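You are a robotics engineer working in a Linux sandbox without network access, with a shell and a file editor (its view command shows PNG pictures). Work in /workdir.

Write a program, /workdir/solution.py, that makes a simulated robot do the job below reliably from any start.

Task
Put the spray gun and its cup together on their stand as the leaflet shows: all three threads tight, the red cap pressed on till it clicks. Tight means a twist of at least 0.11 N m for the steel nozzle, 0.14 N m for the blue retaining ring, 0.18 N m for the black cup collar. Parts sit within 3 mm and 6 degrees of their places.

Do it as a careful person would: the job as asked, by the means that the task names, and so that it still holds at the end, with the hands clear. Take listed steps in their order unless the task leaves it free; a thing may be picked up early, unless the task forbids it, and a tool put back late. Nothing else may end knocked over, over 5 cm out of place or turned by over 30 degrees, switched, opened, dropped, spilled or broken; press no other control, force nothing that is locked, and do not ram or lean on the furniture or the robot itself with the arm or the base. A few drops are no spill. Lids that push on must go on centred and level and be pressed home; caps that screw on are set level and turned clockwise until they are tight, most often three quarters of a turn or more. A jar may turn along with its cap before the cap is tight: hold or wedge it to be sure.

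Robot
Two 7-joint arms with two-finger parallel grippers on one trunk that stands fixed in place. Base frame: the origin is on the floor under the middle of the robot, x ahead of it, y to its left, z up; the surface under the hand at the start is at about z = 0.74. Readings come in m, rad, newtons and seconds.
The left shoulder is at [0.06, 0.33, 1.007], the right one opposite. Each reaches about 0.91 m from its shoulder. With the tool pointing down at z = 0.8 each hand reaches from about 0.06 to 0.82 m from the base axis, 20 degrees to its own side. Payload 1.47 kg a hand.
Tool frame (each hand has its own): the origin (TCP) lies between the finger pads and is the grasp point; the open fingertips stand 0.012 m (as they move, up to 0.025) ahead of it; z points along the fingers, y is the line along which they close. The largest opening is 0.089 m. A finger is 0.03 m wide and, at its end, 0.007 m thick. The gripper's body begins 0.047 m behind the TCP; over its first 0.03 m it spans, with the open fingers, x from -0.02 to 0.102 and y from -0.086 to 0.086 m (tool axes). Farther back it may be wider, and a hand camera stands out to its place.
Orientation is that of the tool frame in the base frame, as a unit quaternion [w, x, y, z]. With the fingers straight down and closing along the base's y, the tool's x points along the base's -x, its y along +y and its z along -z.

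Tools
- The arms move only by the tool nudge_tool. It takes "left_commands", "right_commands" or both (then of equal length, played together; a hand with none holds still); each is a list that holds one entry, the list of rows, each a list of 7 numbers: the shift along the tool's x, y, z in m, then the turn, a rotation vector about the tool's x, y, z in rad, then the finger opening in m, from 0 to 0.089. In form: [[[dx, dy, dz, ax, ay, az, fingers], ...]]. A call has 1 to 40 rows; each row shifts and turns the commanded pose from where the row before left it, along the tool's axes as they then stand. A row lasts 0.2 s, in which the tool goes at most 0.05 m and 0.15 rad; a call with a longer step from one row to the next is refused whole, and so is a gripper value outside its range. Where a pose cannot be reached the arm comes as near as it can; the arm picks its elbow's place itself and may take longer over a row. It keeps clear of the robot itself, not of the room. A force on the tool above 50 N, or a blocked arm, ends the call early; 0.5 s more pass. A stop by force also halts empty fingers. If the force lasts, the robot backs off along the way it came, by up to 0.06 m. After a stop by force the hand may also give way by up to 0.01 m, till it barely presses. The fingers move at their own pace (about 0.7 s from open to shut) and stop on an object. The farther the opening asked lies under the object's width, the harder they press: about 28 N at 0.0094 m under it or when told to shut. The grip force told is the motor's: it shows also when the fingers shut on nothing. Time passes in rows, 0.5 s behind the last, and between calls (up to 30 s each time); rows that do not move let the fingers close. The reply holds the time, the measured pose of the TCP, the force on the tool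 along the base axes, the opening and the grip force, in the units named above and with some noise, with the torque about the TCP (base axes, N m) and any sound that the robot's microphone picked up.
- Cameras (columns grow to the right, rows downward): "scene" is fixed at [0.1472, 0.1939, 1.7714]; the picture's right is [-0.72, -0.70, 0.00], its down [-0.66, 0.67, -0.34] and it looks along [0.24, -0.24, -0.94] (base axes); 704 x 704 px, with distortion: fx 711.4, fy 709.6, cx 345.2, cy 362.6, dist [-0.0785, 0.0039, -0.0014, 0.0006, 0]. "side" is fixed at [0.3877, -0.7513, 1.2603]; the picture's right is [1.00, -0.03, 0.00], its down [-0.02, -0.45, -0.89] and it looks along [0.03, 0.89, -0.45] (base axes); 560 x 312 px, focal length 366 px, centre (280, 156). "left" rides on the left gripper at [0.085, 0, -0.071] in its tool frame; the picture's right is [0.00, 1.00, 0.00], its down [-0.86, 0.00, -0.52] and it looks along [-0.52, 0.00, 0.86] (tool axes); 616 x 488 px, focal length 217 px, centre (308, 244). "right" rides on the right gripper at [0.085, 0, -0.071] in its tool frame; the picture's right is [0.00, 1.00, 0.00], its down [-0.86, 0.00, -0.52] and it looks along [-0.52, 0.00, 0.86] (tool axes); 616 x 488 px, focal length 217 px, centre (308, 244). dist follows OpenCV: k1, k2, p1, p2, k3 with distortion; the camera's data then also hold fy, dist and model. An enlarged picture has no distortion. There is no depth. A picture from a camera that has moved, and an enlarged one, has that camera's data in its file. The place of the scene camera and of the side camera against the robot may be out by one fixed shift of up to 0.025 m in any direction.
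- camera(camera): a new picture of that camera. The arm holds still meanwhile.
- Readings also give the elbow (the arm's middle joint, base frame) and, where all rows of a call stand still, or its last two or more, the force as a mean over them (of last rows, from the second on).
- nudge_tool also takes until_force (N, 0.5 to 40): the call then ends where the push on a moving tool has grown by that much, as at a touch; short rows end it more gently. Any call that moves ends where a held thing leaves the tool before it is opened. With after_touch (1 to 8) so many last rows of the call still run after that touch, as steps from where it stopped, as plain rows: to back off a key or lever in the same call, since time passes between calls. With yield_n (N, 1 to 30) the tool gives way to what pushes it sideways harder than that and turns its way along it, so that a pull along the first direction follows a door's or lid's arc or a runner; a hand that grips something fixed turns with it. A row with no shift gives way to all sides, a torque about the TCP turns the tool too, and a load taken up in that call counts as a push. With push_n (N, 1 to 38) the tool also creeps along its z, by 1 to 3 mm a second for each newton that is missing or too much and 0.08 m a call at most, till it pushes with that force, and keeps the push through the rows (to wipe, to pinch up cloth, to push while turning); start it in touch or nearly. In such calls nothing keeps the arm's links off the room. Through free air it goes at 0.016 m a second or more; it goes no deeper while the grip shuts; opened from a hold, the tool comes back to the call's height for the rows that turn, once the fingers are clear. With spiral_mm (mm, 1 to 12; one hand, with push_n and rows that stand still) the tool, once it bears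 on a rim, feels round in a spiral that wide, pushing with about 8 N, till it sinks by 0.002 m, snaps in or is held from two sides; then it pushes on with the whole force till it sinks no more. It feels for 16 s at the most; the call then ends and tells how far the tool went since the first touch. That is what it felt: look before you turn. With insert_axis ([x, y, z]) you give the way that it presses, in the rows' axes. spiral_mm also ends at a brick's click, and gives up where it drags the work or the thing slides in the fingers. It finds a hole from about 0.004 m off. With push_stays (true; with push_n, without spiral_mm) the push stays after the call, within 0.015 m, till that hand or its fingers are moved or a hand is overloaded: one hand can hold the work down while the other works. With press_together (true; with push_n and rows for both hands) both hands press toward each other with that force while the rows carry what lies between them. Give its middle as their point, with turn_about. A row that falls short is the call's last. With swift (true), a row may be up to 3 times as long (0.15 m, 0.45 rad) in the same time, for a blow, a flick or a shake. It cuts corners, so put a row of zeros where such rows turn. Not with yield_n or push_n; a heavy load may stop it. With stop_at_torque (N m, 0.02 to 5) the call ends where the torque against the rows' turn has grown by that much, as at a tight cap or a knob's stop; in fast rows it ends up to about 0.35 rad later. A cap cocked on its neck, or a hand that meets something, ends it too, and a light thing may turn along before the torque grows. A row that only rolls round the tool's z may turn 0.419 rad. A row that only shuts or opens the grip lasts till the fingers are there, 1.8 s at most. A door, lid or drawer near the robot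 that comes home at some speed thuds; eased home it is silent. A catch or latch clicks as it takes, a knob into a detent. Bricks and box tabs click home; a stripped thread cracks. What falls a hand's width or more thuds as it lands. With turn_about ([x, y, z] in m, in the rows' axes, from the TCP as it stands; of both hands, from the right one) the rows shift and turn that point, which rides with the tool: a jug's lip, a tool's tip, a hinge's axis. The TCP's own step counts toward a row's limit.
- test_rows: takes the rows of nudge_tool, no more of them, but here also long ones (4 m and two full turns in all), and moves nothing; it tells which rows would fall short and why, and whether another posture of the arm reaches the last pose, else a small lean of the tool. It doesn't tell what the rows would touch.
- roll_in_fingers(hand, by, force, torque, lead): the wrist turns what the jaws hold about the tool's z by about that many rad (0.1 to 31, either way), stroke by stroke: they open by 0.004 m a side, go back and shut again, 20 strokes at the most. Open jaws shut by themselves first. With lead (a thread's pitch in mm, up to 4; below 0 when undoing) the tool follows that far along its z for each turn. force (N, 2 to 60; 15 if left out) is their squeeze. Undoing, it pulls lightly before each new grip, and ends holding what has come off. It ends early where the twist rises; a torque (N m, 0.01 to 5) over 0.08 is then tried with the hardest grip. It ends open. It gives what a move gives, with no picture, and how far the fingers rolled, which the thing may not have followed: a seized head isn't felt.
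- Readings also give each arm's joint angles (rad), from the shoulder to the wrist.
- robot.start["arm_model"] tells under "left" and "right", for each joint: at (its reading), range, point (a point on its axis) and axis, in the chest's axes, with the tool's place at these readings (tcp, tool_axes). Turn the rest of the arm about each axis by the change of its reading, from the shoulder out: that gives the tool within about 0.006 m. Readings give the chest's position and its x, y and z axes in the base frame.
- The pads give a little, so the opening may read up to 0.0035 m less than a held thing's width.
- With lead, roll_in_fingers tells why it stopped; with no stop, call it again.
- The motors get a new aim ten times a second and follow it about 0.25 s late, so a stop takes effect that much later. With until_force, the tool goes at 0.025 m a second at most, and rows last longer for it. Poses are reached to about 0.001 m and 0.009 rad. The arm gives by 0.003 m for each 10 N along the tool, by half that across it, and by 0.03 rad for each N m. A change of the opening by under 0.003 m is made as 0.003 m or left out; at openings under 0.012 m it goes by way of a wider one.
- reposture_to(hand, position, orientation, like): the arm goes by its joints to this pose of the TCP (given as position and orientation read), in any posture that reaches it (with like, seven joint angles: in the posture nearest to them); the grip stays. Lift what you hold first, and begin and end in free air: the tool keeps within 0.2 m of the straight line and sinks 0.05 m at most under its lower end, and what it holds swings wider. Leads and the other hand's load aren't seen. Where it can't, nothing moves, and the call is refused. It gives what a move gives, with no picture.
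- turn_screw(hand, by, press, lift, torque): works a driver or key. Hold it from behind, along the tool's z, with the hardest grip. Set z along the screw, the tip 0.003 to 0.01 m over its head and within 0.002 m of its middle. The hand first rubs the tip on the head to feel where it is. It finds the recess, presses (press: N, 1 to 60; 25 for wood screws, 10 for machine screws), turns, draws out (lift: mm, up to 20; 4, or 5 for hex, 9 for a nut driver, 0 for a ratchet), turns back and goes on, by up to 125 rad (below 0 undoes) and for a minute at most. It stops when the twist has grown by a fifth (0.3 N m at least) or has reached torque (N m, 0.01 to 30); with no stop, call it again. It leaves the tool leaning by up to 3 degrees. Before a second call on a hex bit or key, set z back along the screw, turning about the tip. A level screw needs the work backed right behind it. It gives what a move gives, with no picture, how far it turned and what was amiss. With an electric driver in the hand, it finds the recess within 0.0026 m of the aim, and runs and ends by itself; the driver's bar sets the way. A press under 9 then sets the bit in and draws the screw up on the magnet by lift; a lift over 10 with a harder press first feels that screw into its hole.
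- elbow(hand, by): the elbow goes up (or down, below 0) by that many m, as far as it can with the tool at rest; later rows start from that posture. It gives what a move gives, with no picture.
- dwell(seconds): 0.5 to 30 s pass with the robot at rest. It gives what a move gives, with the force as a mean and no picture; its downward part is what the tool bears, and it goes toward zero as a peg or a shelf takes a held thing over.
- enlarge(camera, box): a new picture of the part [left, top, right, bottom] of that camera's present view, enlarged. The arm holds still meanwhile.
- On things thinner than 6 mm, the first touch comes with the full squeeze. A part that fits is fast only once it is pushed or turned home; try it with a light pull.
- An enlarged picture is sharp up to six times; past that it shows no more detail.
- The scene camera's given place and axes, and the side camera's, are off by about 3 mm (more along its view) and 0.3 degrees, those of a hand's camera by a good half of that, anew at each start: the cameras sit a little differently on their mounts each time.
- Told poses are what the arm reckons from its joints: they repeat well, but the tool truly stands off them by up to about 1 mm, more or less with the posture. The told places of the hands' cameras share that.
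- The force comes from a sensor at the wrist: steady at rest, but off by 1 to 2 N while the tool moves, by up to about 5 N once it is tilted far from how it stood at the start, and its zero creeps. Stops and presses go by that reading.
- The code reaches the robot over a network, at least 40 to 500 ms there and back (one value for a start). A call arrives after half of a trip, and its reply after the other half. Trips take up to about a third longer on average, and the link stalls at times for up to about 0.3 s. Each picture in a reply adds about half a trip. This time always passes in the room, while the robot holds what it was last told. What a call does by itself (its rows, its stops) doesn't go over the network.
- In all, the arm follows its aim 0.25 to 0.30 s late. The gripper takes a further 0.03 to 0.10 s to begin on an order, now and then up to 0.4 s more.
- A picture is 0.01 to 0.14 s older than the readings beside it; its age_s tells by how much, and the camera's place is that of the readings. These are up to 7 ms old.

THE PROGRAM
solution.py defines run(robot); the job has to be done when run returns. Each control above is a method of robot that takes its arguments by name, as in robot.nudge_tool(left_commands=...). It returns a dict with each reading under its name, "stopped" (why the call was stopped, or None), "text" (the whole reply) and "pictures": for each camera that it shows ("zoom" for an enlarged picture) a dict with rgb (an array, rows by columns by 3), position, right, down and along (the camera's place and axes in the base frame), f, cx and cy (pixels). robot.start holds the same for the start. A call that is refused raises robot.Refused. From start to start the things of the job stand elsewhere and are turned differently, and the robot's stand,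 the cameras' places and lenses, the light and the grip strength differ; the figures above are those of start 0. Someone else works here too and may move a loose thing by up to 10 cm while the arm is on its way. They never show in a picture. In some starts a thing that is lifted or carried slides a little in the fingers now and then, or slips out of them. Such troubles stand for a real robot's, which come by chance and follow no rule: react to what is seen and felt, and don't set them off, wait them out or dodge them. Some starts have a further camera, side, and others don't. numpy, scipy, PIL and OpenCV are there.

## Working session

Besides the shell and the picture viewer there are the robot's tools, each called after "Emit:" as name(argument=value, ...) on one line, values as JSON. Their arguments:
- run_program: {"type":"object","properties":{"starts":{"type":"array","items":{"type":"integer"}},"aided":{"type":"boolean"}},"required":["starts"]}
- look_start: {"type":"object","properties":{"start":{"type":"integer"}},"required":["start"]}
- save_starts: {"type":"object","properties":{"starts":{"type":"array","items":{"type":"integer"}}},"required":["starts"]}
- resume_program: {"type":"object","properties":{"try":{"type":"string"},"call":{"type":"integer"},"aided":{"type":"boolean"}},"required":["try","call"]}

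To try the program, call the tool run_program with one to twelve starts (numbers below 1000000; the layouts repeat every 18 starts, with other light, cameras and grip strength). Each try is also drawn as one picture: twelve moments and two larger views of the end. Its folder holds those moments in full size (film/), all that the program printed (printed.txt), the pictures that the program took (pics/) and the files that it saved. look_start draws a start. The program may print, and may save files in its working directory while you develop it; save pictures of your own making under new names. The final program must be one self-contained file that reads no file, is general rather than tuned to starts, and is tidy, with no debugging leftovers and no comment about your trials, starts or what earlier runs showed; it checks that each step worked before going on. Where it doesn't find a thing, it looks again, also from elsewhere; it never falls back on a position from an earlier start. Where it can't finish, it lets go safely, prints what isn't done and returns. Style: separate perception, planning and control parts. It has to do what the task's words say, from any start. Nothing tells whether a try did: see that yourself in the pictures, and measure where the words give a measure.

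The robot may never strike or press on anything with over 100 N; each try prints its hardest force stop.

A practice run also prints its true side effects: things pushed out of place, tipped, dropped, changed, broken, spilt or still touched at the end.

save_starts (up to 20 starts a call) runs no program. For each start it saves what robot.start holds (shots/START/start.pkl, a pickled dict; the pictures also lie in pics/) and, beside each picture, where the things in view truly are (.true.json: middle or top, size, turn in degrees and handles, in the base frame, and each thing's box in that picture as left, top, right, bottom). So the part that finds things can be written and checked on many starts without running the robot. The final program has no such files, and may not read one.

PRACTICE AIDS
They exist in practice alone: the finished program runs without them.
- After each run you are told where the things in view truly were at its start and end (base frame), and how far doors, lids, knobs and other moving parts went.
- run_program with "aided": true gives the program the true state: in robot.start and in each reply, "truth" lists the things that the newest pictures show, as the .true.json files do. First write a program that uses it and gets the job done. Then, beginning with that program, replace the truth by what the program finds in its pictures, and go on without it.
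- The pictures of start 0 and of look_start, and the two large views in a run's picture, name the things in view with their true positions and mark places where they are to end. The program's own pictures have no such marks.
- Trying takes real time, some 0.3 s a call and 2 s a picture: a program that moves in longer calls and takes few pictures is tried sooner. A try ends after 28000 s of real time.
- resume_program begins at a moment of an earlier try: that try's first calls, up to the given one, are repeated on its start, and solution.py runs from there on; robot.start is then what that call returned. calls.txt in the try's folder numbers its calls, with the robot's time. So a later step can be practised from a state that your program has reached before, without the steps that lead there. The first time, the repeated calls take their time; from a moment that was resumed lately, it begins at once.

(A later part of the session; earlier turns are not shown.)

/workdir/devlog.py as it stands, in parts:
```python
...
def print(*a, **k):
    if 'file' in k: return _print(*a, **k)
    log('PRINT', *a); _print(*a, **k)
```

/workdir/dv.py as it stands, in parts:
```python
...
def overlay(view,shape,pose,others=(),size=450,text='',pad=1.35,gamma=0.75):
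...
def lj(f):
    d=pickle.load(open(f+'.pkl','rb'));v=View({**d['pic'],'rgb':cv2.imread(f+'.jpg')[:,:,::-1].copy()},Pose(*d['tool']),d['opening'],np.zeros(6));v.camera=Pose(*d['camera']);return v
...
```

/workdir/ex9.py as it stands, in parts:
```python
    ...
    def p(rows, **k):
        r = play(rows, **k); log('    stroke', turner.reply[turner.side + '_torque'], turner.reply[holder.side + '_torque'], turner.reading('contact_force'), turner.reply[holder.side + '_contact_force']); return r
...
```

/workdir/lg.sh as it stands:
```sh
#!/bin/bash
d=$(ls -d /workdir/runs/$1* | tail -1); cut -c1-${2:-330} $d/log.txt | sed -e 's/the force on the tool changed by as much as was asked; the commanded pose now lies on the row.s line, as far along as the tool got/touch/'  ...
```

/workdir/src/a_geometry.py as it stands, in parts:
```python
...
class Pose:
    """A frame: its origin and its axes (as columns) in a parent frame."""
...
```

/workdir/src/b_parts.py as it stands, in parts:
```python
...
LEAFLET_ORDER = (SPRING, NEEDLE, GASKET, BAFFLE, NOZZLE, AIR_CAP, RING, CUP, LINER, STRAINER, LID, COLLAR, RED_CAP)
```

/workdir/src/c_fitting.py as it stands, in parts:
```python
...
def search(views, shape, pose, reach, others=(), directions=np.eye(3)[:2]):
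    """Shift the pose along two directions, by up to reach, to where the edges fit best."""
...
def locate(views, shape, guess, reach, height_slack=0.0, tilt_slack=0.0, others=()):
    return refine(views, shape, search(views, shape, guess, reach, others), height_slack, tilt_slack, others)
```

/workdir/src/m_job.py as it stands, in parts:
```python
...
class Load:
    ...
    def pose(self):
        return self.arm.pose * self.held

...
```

```bash
cd /workdir; ./lg.sh 024 230 | grep -v -E "measure|state"
```

```text
[27] calibrate ([-1.7, 0.2, 1.9, 6.0, 0.6, 4.1], [[520.4, 55.7, 884.0], [520.7, 159.5, 748.0]])
[41] calibrate ([-2.9, 0.2, -0.8, 0.7, -1.4, 0.6], [[520.5, 54.9, 884.0], [520.5, 159.8, 748.0]])
[41] plan needle spring [466.5, 234.6, 740.0] left roll 0.9 lean 0 aside 0 room 17
[58]   in hand needle spring v058 w 0.0091 grip 21.1 seen-exp [2.2, -0.0, 0.0] 0.79 true-exp ([1.3, 0.6, -0.0], 0) J [ 0.44  0.18 -0.2 ]
[61]   in hand needle spring v061 w 0.0091 grip 20.6 seen-exp [0.8, 0.1, -0.0] 0.66 true-exp ([1.3, -0.5, 0.4], 0) J [ 0.64  0.25 -0.11]
[68]   lowered [-0.3, -1.2, -12.2] F [ 0.1 -0.1 -0.5]
[71]   fitted needle spring v071 rise 55.0 support 0.63 true ([-0.4, -0.7, -0.0], 0, 78.0)
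[71] plan paint needle [407.9, 55.5, 746.0] left roll 0.9 lean 0 aside 0 room 11
[87]   in hand paint needle v087 w 0.0091 grip 20.2 seen-exp [0.8, 0.1, 0.0] 0.49 true-exp ([0.1, -0.5, 0.0], 1) J [ 0.68  0.21 -0.01]
[90]   in hand paint needle v090 w 0.0091 grip 20.0 seen-exp [0.7, 0.0, 0.0] 0.47 true-exp ([0.6, 0.7, -0.2], 1) J [ 0.59  0.25 -0.06]
[95]   lowered [-0.4, -0.5, -20.8] F [ 0.   0.  -0.2]
[98]   fitted paint needle v098 rise 1.0 support 0.61 true ([-0.4, -0.7, -0.0], 0, -93.0)
[98] plan white gasket [402.8, 1.3, 756.0] right roll 0.9 lean 0 aside 0 room 6
[116]   in hand white gasket v116 w 0.0299 grip 16.6 seen-exp [-0.3, -0.5, -0.0] 0.89 true-exp ([-0.4, -0.3, -0.0], 1) J [ 1.16  0.35 -0.38]
[120]   in hand white gasket v120 w 0.0299 grip 16.4 seen-exp [-0.2, -0.3, -0.0] 0.86 true-exp ([0.1, -0.5, 0.1], 1) J [ 1.05  0.51 -0.46]
[127]   lowered [-0.4, 0.4, -16.1] F [0.  0.3 0. ]
[130]   fitted white gasket v130 rise 0.0 support 0.73 true ([-0.5, 0.1, -0.0], 0, -99.0)
[130] plan black baffle ring [354.0, -124.4, 740.0] right roll 0.9 lean 0 aside 0 room 21
[146]   in hand black baffle ring v146 w 0.0299 grip 16.7 seen-exp [-0.0, -0.2, 0.0] 0.79 true-exp ([0.1, 0.4, -0.0], 0) J [ 1.17  0.08 -0.55]
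[150]   in hand black baffle ring v150 w 0.0299 grip 16.6 seen-exp [-0.0, -0.2, 0.0] 0.82 true-exp ([0.2, -0.4, 0.4], 0) J [ 0.84  0.47 -0.18]
[155]   lowered [0.0, 0.3, -14.9] F [-1.7 -0.1  2.9]
[158]   fitted black baffle ring v158 rise -0.5 support 0.87 true ([-0.5, 0.1, -0.0], 0, 49.0)
[158] plan steel nozzle [445.7, -95.6, 740.0] right roll 0.4 lean 0 aside 0 room 19
[174]   in hand steel nozzle v174 w 0.0213 grip 16.1 seen-exp [0.2, -0.4, 0.0] 0.84 true-exp ([0.4, 0.1, 0.0], 0) J [ 0.74  0.3  -0.2 ]
[177]   in hand steel nozzle v177 w 0.0213 grip 16.4 seen-exp [0.2, -0.3, -0.0] 0.8 true-exp ([0.6, 0.1, 0.2], 0) J [ 0.82  0.48 -0.16]
[181]   lowered [-0.1, 0.3, -1.5] F [-1.9 -0.3  3.5]
[182]     roll_in_fingers right | fingers rolled: 18.815 strokes: 8 stopped: the twist at the wrist rose to the torque asked for | F [-0.3  0.6 -0.3] T [-0.08 -0.05 -0.03]
[183]     roll_in_fingers right | fingers rolled: 0.017 strokes: 2 stopped: the twist at the wrist rose to the torque asked for | F [-0.3  0.2 -0.3] T [-0.04 -0.03 -0.02]
[184]     roll_in_fingers right | fingers rolled: 0.017 strokes: 2 stopped: the twist at the wrist rose to the torque asked for | F [-0.3  0.4 -0.3] T [-0.06 -0.04 -0.01]
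[187]   fitted steel nozzle v187 rise 0.5 support 0.81 true ([-0.5, 0.1, -0.0], 0, -122.0)
[187] plan brass air cap [379.9, -189.5, 740.0] right roll 3.1 lean 0 aside 0 room 54
[203]   in hand brass air cap v203 w 0.0268 grip 17.0 seen-exp [-0.0, -0.4, -0.0] 0.62 true-exp ([-0.8, -0.4, 0.0], 0) J [0.41 0.01 0.  ]
[206]   in hand brass air cap v206 w 0.0268 grip 15.9 seen-exp [0.2, -0.6, -0.0] 0.71 true-exp ([-0.6, 0.3, -0.1], 0) J [0.59 0.47 0.14]
[208]   lowered [0.3, -0.5, -6.0] F [-0.9 -0.3  2.7]
[211]   fitted brass air cap v211 rise -1.0 support 0.76 true ([-0.5, 0.1, -0.0], 0, -92.0)
[211] plan blue retaining ring [618.4, 0.9, 740.0] left roll 1.8 lean 0 aside 0 room 19
[225]   in hand blue retaining ring v225 w 0.0424 grip 16.9 seen-exp [-0.0, -0.3, 0.0] 0.62 true-exp ([-0.2, -0.3, 0.0], 0) J [0.48 0.84 0.07]
[228]   in hand blue retaining ring v228 w 0.0424 grip 16.5 seen-exp [0.1, -0.4, 0.0] 0.56 true-exp ([-0.6, -0.0, 0.4], 0) J [0.46 0.23 0.08]
[233]   lowered [-0.1, -0.4, -19.3] F [-0.8 -0.4  0.9]
[234]     roll_in_fingers left | fingers rolled: 18.64 strokes: 8 stopped: the twist at the wrist rose to the torque asked for | F [-0.4 -0.2  0.5] T [ 0.01 -0.06 -0.01]
[235]     roll_in_fingers left | fingers rolled: 0.017 strokes: 2 stopped: the twist at the wrist rose to the torque asked for | F [-0.4 -0.2  0.4] T [ 0.02 -0.04  0.  ]
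[236]     roll_in_fingers left | fingers rolled: 0.017 strokes: 2 stopped: the twist at the wrist rose to the torque asked for | F [-0.3 -0.2  0.3] T [ 0.01 -0.04  0.  ]
[239]   fitted blue retaining ring v239 rise -1.5 support 0.90 true ([-0.4, -0.7, -0.0], 0, -145.0) -92.0
[239] plan grey outer cup [615.8, 115.4, 740.0] left roll 4.5 lean 0 aside 0 room 23
[255]   in hand grey outer cup v255 w 0.0515 grip 16.5 seen-exp [0.7, 0.3, 0.0] 0.45 true-exp ([-0.2, 0.1, 0.0], 0) J [0.06 0.65 0.37]
[258]   in hand grey outer cup v258 w 0.0515 grip 16.7 seen-exp [0.6, 0.3, 0.0] 0.45 true-exp ([0.5, -0.4, -0.4], 0) J [0.04 0.27 0.33]
[265]   lowered [-0.6, 0.3, -0.1] F [-0.5 -0.3  1.1]
[268]   fitted grey outer cup v268 rise -1.0 support 0.60 true ([-0.7, 0.5, 0.0], 0, 30.0)
[268] plan white cup liner [617.2, 325.1, 740.0] left roll 3.8 lean 0 aside 0 room 89
[274] PRINT the white cup liner is not where it was; looking again
[287] plan white cup liner [609.1, 260.4, 740.0] left roll 5.9 lean 0 aside 0 room 61
[305]   in hand white cup liner v305 w 0.0473 grip 12.3 seen-exp [0.9, -2.3, 0.0] 0.39 true-exp ([0.6, 0.6, 0.0], 0) J [-0.1   0.48  0.25]
[308]   in hand white cup liner v308 w 0.0473 grip 12.5 seen-exp [0.8, -2.3, 0.0] 0.39 true-exp ([-0.3, -0.2, 0.5], 0) J [0.03 0.16 0.34]
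[313]   lowered [0.5, 0.6, 17.1] F [-0.3 -0.2  0.1]
[316]   fitted white cup liner v316 rise -0.5 support 0.59 true ([0.3, 0.5, 0.0], 0, -175.0)
[316] plan green strainer [386.1, 362.8, 740.0] left roll 5.0 lean 0 aside 0 room 85
[330]   in hand green strainer v330 w 0.012 grip 16.7 seen-exp [0.1, -0.1, 0.0] 0.7 true-exp ([-0.3, 0.6, -0.0], 1) J [-0.21 -0.06  0.11]
[333]   in hand green strainer v333 w 0.012 grip 16.3 seen-exp [0.1, 0.0, -0.0] 0.62 true-exp ([0.7, 0.1, -0.3], 0) J [0.03 0.21 0.34]
[338]   lowered [-0.0, 0.3, 59.7] F [-0.2 -0.3  0.4]
[341]   fitted green strainer v341 rise 0.0 support 0.73 true ([0.3, 0.5, 0.0], 0, 16.0)
[341] plan yellow cup lid [318.3, -12.8, 740.0] right roll 0.4 lean 0 aside 0 room 35
[360]   in hand yellow cup lid v360 w 0.0421 grip 13.5 seen-exp [0.2, -0.6, 0.0] 0.65 true-exp ([0.1, -0.5, 0.0], 0) J [0.4  0.21 0.46]
[364]   in hand yellow cup lid v364 w 0.0421 grip 13.4 seen-exp [0.4, 0.1, 0.0] 0.58 true-exp ([0.6, 0.6, -0.4], 0) J [0.61 0.84 0.35]
[369]   lowered [-0.1, 1.2, 67.8] F [-0.6 -0.6  3.8]
[372]   fitted yellow cup lid v372 rise -0.5 support 0.73 true ([-0.5, 1.2, -0.0], 0, 102.0)
[372] plan black cup collar [385.1, 216.3, 740.0] left roll 5.0 lean 0 aside 0 room 36
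[378] PRINT the black cup collar is not where it was; looking again
[390] plan black cup collar [384.6, 216.8, 740.0] left roll 5.9 lean 0 aside 0 room 41
[406]   in hand black cup collar v406 w 0.0601 grip 16.5 seen-exp [0.3, 0.2, -0.0] 0.42 true-exp ([0.9, 0.3, -0.0], 0) J [0.14 0.04 0.19]
[410]   in hand black cup collar v410 w 0.0601 grip 17.3 seen-exp [0.3, -0.2, -0.0] 0.46 true-exp ([0.7, -0.5, 0.3], 0) J [-0.32  0.2   0.7 ]
[415]   lowered [0.5, -0.2, 62.1] F [-0.1 -0.7  0.5]
[487]   fitted black cup collar v487 rise -2.0 support 0.61 true ([0.3, 0.5, -0.7], 0, -49.0)
[498]     stroke [0.01, 0.03, -0.01] [-0.06, 0.17, -0.11] [-0.1 -0.3 -0.3] [2.0, 0.8, 0.5]
[499]     stroke [-0.02, -0.07, -0.02] [-0.02, 0.25, -0.13] [-0.2 -0.3 -0.3] [2.3, 0.9, 0.4]
[500]     stroke [0.05, 0.03, 0.25] [-0.08, 0.17, -0.39] [ 0.2 -0.8 -0.4] [1.7, 1.4, 0.7]
[501]     stroke [-0.04, 0.05, 0.34] [0.0, 0.17, -0.45] [-0.2 -0.9 -0.3] [2.1, 1.8, 0.4]
[502]     stroke [0.04, 0.03, 0.4] [-0.08, 0.15, -0.56] [-0.1 -1.  -0.2] [2.0, 2.0, 0.4]
[503]     stroke [0.03, 0.04, 0.0] [-0.06, 0.17, -0.13] [ 0.  -0.3 -0.4] [2.2, 0.8, 0.6]
[504]    rel 75.0 [ 0.76  0.87  0.42  1.75 -1.96  1.26  2.46] [ 0.23 -0.14  1.16]
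[511] plan red spout cap [462.9, 0.9, 740.0] right roll 0.6 lean 0 aside -5 room 4
[527]   in hand red spout cap v527 w 0.0221 grip 16.6 seen-exp [0.0, -0.4, 0.0] 0.92 true-exp ([0.4, -0.2, -0.0], 0) J [ 1.06  0.49 -0.37]
[529] hover [-1.2, 0.1, 111.8] F [-0.3  0.3 -0.7] w 0.0221 g 17.0
[530] touch [0.4, 0.6, 97.8] F [-0.2 -0.2  0.3] w 0.0221 g 16.6
[531]    truth [('lid', [0.52, 0.16, 0.834], 0.816, -62.0, 0), ('cap', [0.52, 0.16, 0.855], 0.846, -93.0, 0)]
[533] press [0.4, 0.5, 97.7] F [-0.1 -0.3  1.4] w 0.0221 g 26.9
[534] press [0.5, 0.6, 97.7] F [-0.3 -0.4  3. ] w 0.0221 g 26.4
[535] press [0.3, 0.6, 97.6] F [ 0.2 -0.1  3.7] w 0.0221 g 26.5
[536] press [0.6, 1.0, 97.6] F [-0.6 -0.6  5.4] w 0.0221 g 27.3
[537] press [0.6, 1.1, 97.5] F [-0.3 -0.6  6.1] w 0.0221 g 26.6
[538] press [0.6, 1.5, 97.7] F [-0.6 -0.9  7.4] w 0.0221 g 27.1
[539] press [0.8, 1.8, 97.6] F [-1.  -1.3  8.5] w 0.0221 g 26.8
[540]     right | heard: snap | F [-1.4 -1.6  9. ] T [-0.16  0.   -0.04]
[540] press [0.6, 1.1, 96.8] F [-1.4 -1.6  9. ] w 0.0221 g 26.9
[541] press [0.6, 1.3, 96.8] F [-1.9 -2.  10.3] w 0.0221 g 26.5
[542] press [0.6, 1.4, 96.8] F [-2.5 -2.5 11.6] w 0.0221 g 26.7
[546]    truth [('lid', [0.52, 0.16, 0.834], 0.816, -62.0, 0), ('cap', [0.52, 0.16, 0.853], 0.845, -92.0, 0)]
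[549] tips at [0.0, 0.2, 113.8]
[550]    truth [('lid', [0.52, 0.16, 0.834], 0.816, -62.0, 0), ('cap', [0.52, 0.16, 0.853], 0.845, -92.0, 0)]
[551] tips at [-0.1, 0.2, 113.8] [-0.2  0.   1.8]
[552] tips at [0.0, 0.3, 113.8] [-0.3 -0.2  3.2]
[553] tips at [0.1, 0.4, 113.7] [-0.6 -0.6  4.3]
[554] tips at [0.3, 0.7, 113.8] [-1.  -0.7  5.5]
[555] tips at [0.4, 0.6, 113.7] [-1.5 -0.5  6.7]
[556] tips at [0.1, 1.0, 113.9] [-0.8 -0.8  7.8]
[557] tips at [0.5, 1.0, 113.9] [-2.1 -1.1  9.1]
[558] tips at [0.3, 1.0, 113.8] [-1.6 -0.8 10.3]
[559] tips at [0.4, 1.1, 113.8] [-2.1 -1.5 11.6]
[560] tips at [0.3, 1.2, 113.8] [-2.3 -1.6 12.8]
[561] tips at [0.4, 1.2, 113.8] [-2.6 -2.2 14.1]
[562] tips at [0.4, 1.3, 113.8] [-3.  -2.5 15.4]
[563] tips at [0.4, 1.4, 113.8] [-3.5 -3.  16.6]
[564] tips at [0.3, 1.7, 114.0] [-4.  -3.5 17.8]
[565] tips at [0.5, 1.9, 114.0] [-4.2 -3.7 19.1]
[566] tips at [0.9, 2.1, 113.9] [-4.6 -3.9 20.1]
[567]    truth [('lid', [0.521, 0.161, 0.834], 0.816, -62.0, 1), ('cap', [0.521, 0.162, 0.854], 0.845, -93.0, 1)]
```

```bash
cd /workdir
cd runs/024_start8; ls -l --time-style=full-iso v0{0,1,2}*.jpg state_* log.txt | awk '{print $7,$9}' | cut -c1-8,19- | sort | head -40; python3 - <<'EOF'
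import collections
L=[l.split() for l in open('calls.txt') if l[0].isdigit()]
t=0;d=collections.defaultdict(list)
for l in L:
    d[l[3]].append(float(l[1])-t);t=float(l[1])
for k,v in d.items(): print(k,len(v),round(sum(v)),round(max(v),1))
print([ (l[0],l[1]) for l in L[:100:4]])
EOF
ls pics | wc -l; grep -E "measure" log.txt | awk '{print $3,$4,$5,$6,$NF}' | tr '\n' ';'; nproc; uptime
```

```text
18:54:17 v005.jpg
18:54:18 v006.jpg
18:54:19 v007.jpg
18:54:20 v008.jpg
18:54:22 v009.jpg
18:54:22 v010.jpg
18:54:23 v011.jpg
18:54:24 v012.jpg
18:54:38 v017.jpg
18:54:39 v018.jpg
18:54:44 v020.jpg
18:54:44 v021.jpg
18:54:50 v023.jpg
18:54:50 v024.jpg
18:54:55 v026.jpg
18:54:56 v027.jpg
18:55:34 state_needle_spring.pkl
18:56:52 state_paint_needle.pkl
18:57:47 state_white_gasket.pkl
18:59:12 state_black_baffle_ring.pkl
19:00:17 state_steel_nozzle.pkl
19:03:57 state_brass_air_cap.pkl
19:04:57 state_blue_retaining_ring.pkl
19:08:57 state_grey_outer_cup.pkl
19:10:03 state_white_cup_liner.pkl
19:12:01 state_green_strainer.pkl
19:12:53 state_yellow_cup_lid.pkl
19:14:15 state_black_cup_collar.pkl
19:25:22 state_red.pkl
19:28:58 log.txt
elbow 22 34 4.9
nudge_tool 427 909 16.7
enlarge 107 21 0.9
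roll_in_fingers 6 187 72.0
camera 5 1 0.2
[('1', '1.6'), ('5', '6.3'), ('9', '7.9'), ('13', '12.0'), ('17', '18.3'), ('21', '23.2'), ('25', '31.9'), ('29', '39.0'), ('33', '47.7'), ('37', '52.4'), ('41', '57.2'), ('45', '77.7'), ('49', '83.1'), ('53', '89.2'), ('57', '95.2'), ('61', '100.5'), ('65', '105.9'), ('69', '118.7'), ('73', '123.7'), ('77', '127.8'), ('81', '135.0'), ('85', '140.1'), ('89', '146.6'), ('93', '150.8'), ('97', '158.9')]
232
needle spring v045 ([465.7, 0.59);needle spring v047 ([465.1, 0.61);left | the left -0.01];paint needle v074 ([407.3, 0.75);paint needle v076 ([407.2, 0.73);white gasket v103 ([402.4, 0.87);white gasket v105 ([401.6, 0.67);right | the right -0.01];black baffle ring v133 0.92);black baffle ring v135 0.7);steel nozzle v161 ([445.6, 0.72);steel nozzle v163 ([445.4, 0.72);brass air cap v190 0.83);brass air cap v192 0.56);blue retaining ring v216 0.88);blue retaining ring v218 0.52);grey outer cup v242 0.79);grey outer cup v244 0.61);left | the left 0.01];white cup liner v272 0.8);white cup liner v274 None;white cup liner v292 0.8);white cup liner v294 0.6);green strainer v320 ([385.5, 0.88);green strainer v322 ([385.4, 0.76);yellow cup lid v347 0.87);yellow cup lid v349 0.83);black cup collar v376 0.71);black cup collar v378 None;black cup collar v393 0.76);black cup collar v395 0.62);red spout cap v514 0.91);red spout cap v516 0.79);2
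 19:31:12 up  4:33,  0 users,  load average: 0.00, 0.00, 0.00
```

```bash
cd /workdir && cat > t12.py <<'EOF'
from dv import *
import re
N={p.name:p for p in LEAFLET_ORDER}
d='runs/024_start8/'; ims=[]; last=None
for l in open(d+'log.txt'):
    m=re.search(r'measure (.*) (v\d+) (None|\(\[([^\]]*)\])',l)
    if not m: continue
    part=N[m[1]]; v=lj(d+m[2])
    if m[4]: last=np.array(eval(m[4]))/1000
    f=locate([v],part.shape,Pose(last),0.004)
    print(m[1],m[2],'alone %.2f'%f.support,np.round((f.pose.origin-last)*1000,1), 'None' if not m[4] else '')
    if m[2] in ('v376','v378','v395','v218','v192','v294','v244','v274'): ims.append(overlay(v,part.shape,f.pose,size=400,text=m[2],gamma=0.6))
cv2.imwrite('pics/a.png',np.vstack([np.hstack(ims[:4]),np.hstack(ims[4:8])]))
EOF
python3 t12.py
```

```text
needle spring v045 alone 0.60 [-0.  0.  0.] 
needle spring v047 alone 0.81 [-0. -0.  0.] 
paint needle v074 alone 0.74 [-0. -0.  0.] 
paint needle v076 alone 0.74 [-0.   0.2  0. ] 
white gasket v103 alone 0.88 [-0. -0.  0.] 
white gasket v105 alone 0.91 [0. 0. 0.] 
black baffle ring v133 alone 0.91 [ 0. -0.  0.] 
black baffle ring v135 alone 0.76 [0. 0. 0.] 
steel nozzle v161 alone 0.71 [-0.  0.  0.] 
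steel nozzle v163 alone 0.81 [-0.1  0.   0. ] 
brass air cap v190 alone 0.83 [-0. -0.  0.] 
brass air cap v192 alone 0.76 [-0. -0.  0.] 
blue retaining ring v216 alone 0.86 [-0. -0.  0.] 
blue retaining ring v218 alone 0.67 [-0.3  0.1  0. ] 
grey outer cup v242 alone 0.78 [-0.   0.1  0. ] 
grey outer cup v244 alone 0.42 [-0.1  0.1  0. ] 
white cup liner v272 alone 0.79 [0. 0. 0.] 
white cup liner v274 alone 0.04 [ 2.9 -2.6  0. ] None
white cup liner v292 alone 0.80 [-0. -0.  0.] 
white cup liner v294 alone 0.44 [0.2 0.5 0. ] 
green strainer v320 alone 0.88 [-0.  0.  0.] 
green strainer v322 alone 0.66 [-0.2  0.1  0. ] 
yellow cup lid v347 alone 0.85 [ 0. -0.  0.] 
yellow cup lid v349 alone 0.80 [-0.1  0.   0. ] 
black cup collar v376 alone 0.70 [-0.  0.  0.] 
black cup collar v378 alone 0.52 [-0.7  0.6  0. ] None
black cup collar v393 alone 0.75 [ 0. -0.  0.] 
black cup collar v395 alone 0.52 [-0.1 -0.2  0. ] 
red spout cap v514 alone 0.91 [-0. -0.  0.] 
red spout cap v516 alone 0.85 [-0.2 -0.   0. ] 
```

View /workdir/pics/a.png

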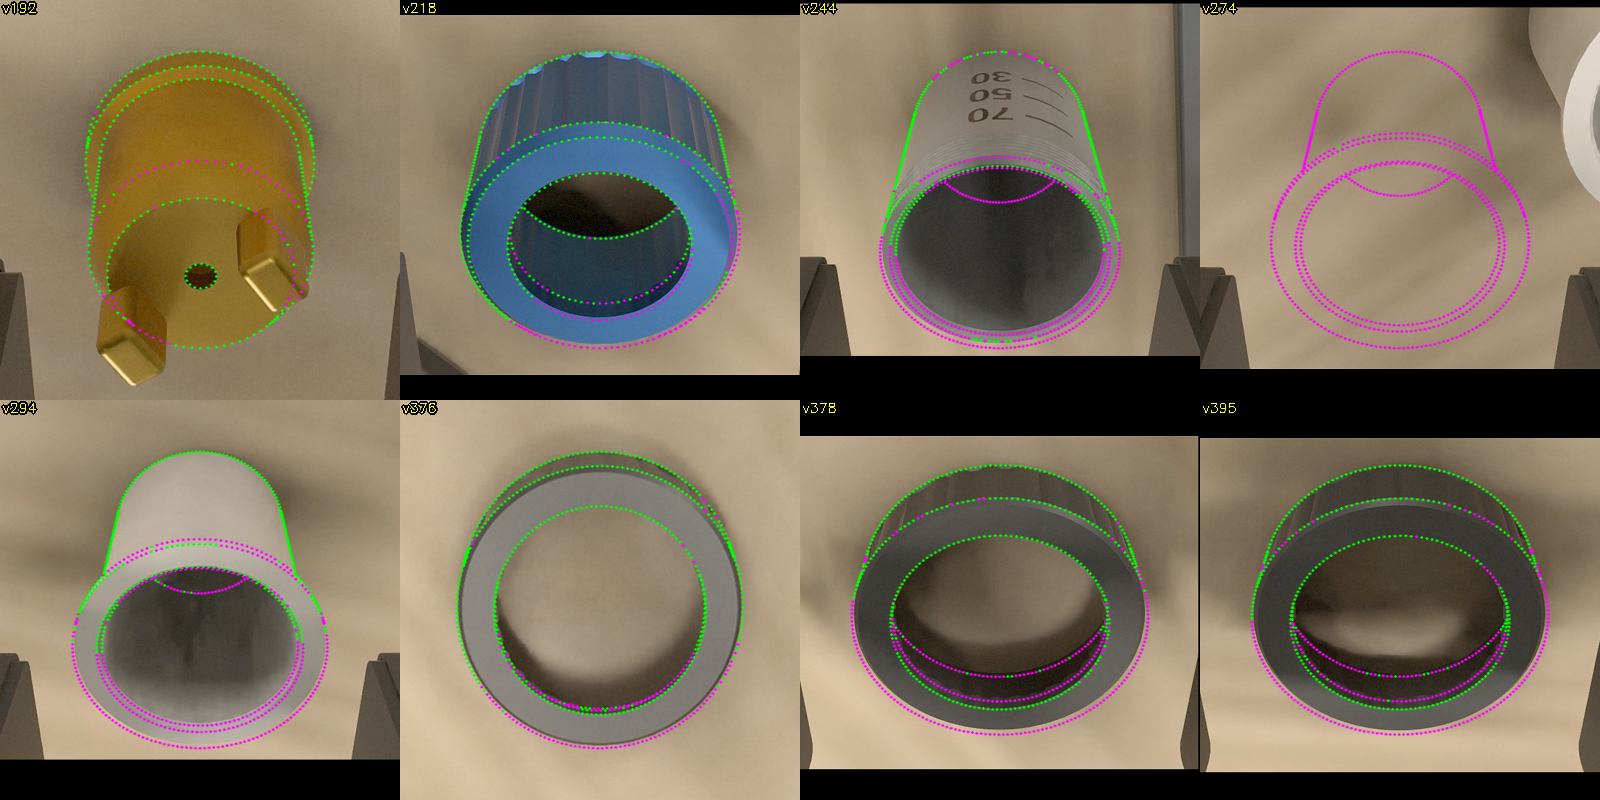

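```bash
cd /workdir; ls; wc -l src/*.py
```

```text
__pycache__
blob.py
build.sh
devlib.py
devlog.py
devsave.py
dv.py
ex1.py
ex2.py
ex3.py
ex4.py
ex5.py
ex6.py
ex7.py
ex8.py
ex9.py
lg.sh
mkresume.py
mont.py
pics
rect.py
runs
shapes0.py
shapes1.py
shapes2.py
shots
solution.py
src
start0
t1.py
t10.py
t11.py
t12.py
t2.py
t3.py
t4.py
t5.py
t6.py
t7.py
t8.py
t9.py
truth.py
  177 src/a_geometry.py
  100 src/b_parts.py
  166 src/c_fitting.py
  229 src/d_survey.py
   60 src/e_bench.py
   71 src/g_reach.py
  131 src/h_grasp.py
  151 src/k_arm.py
  330 src/m_job.py
 1415 total
```

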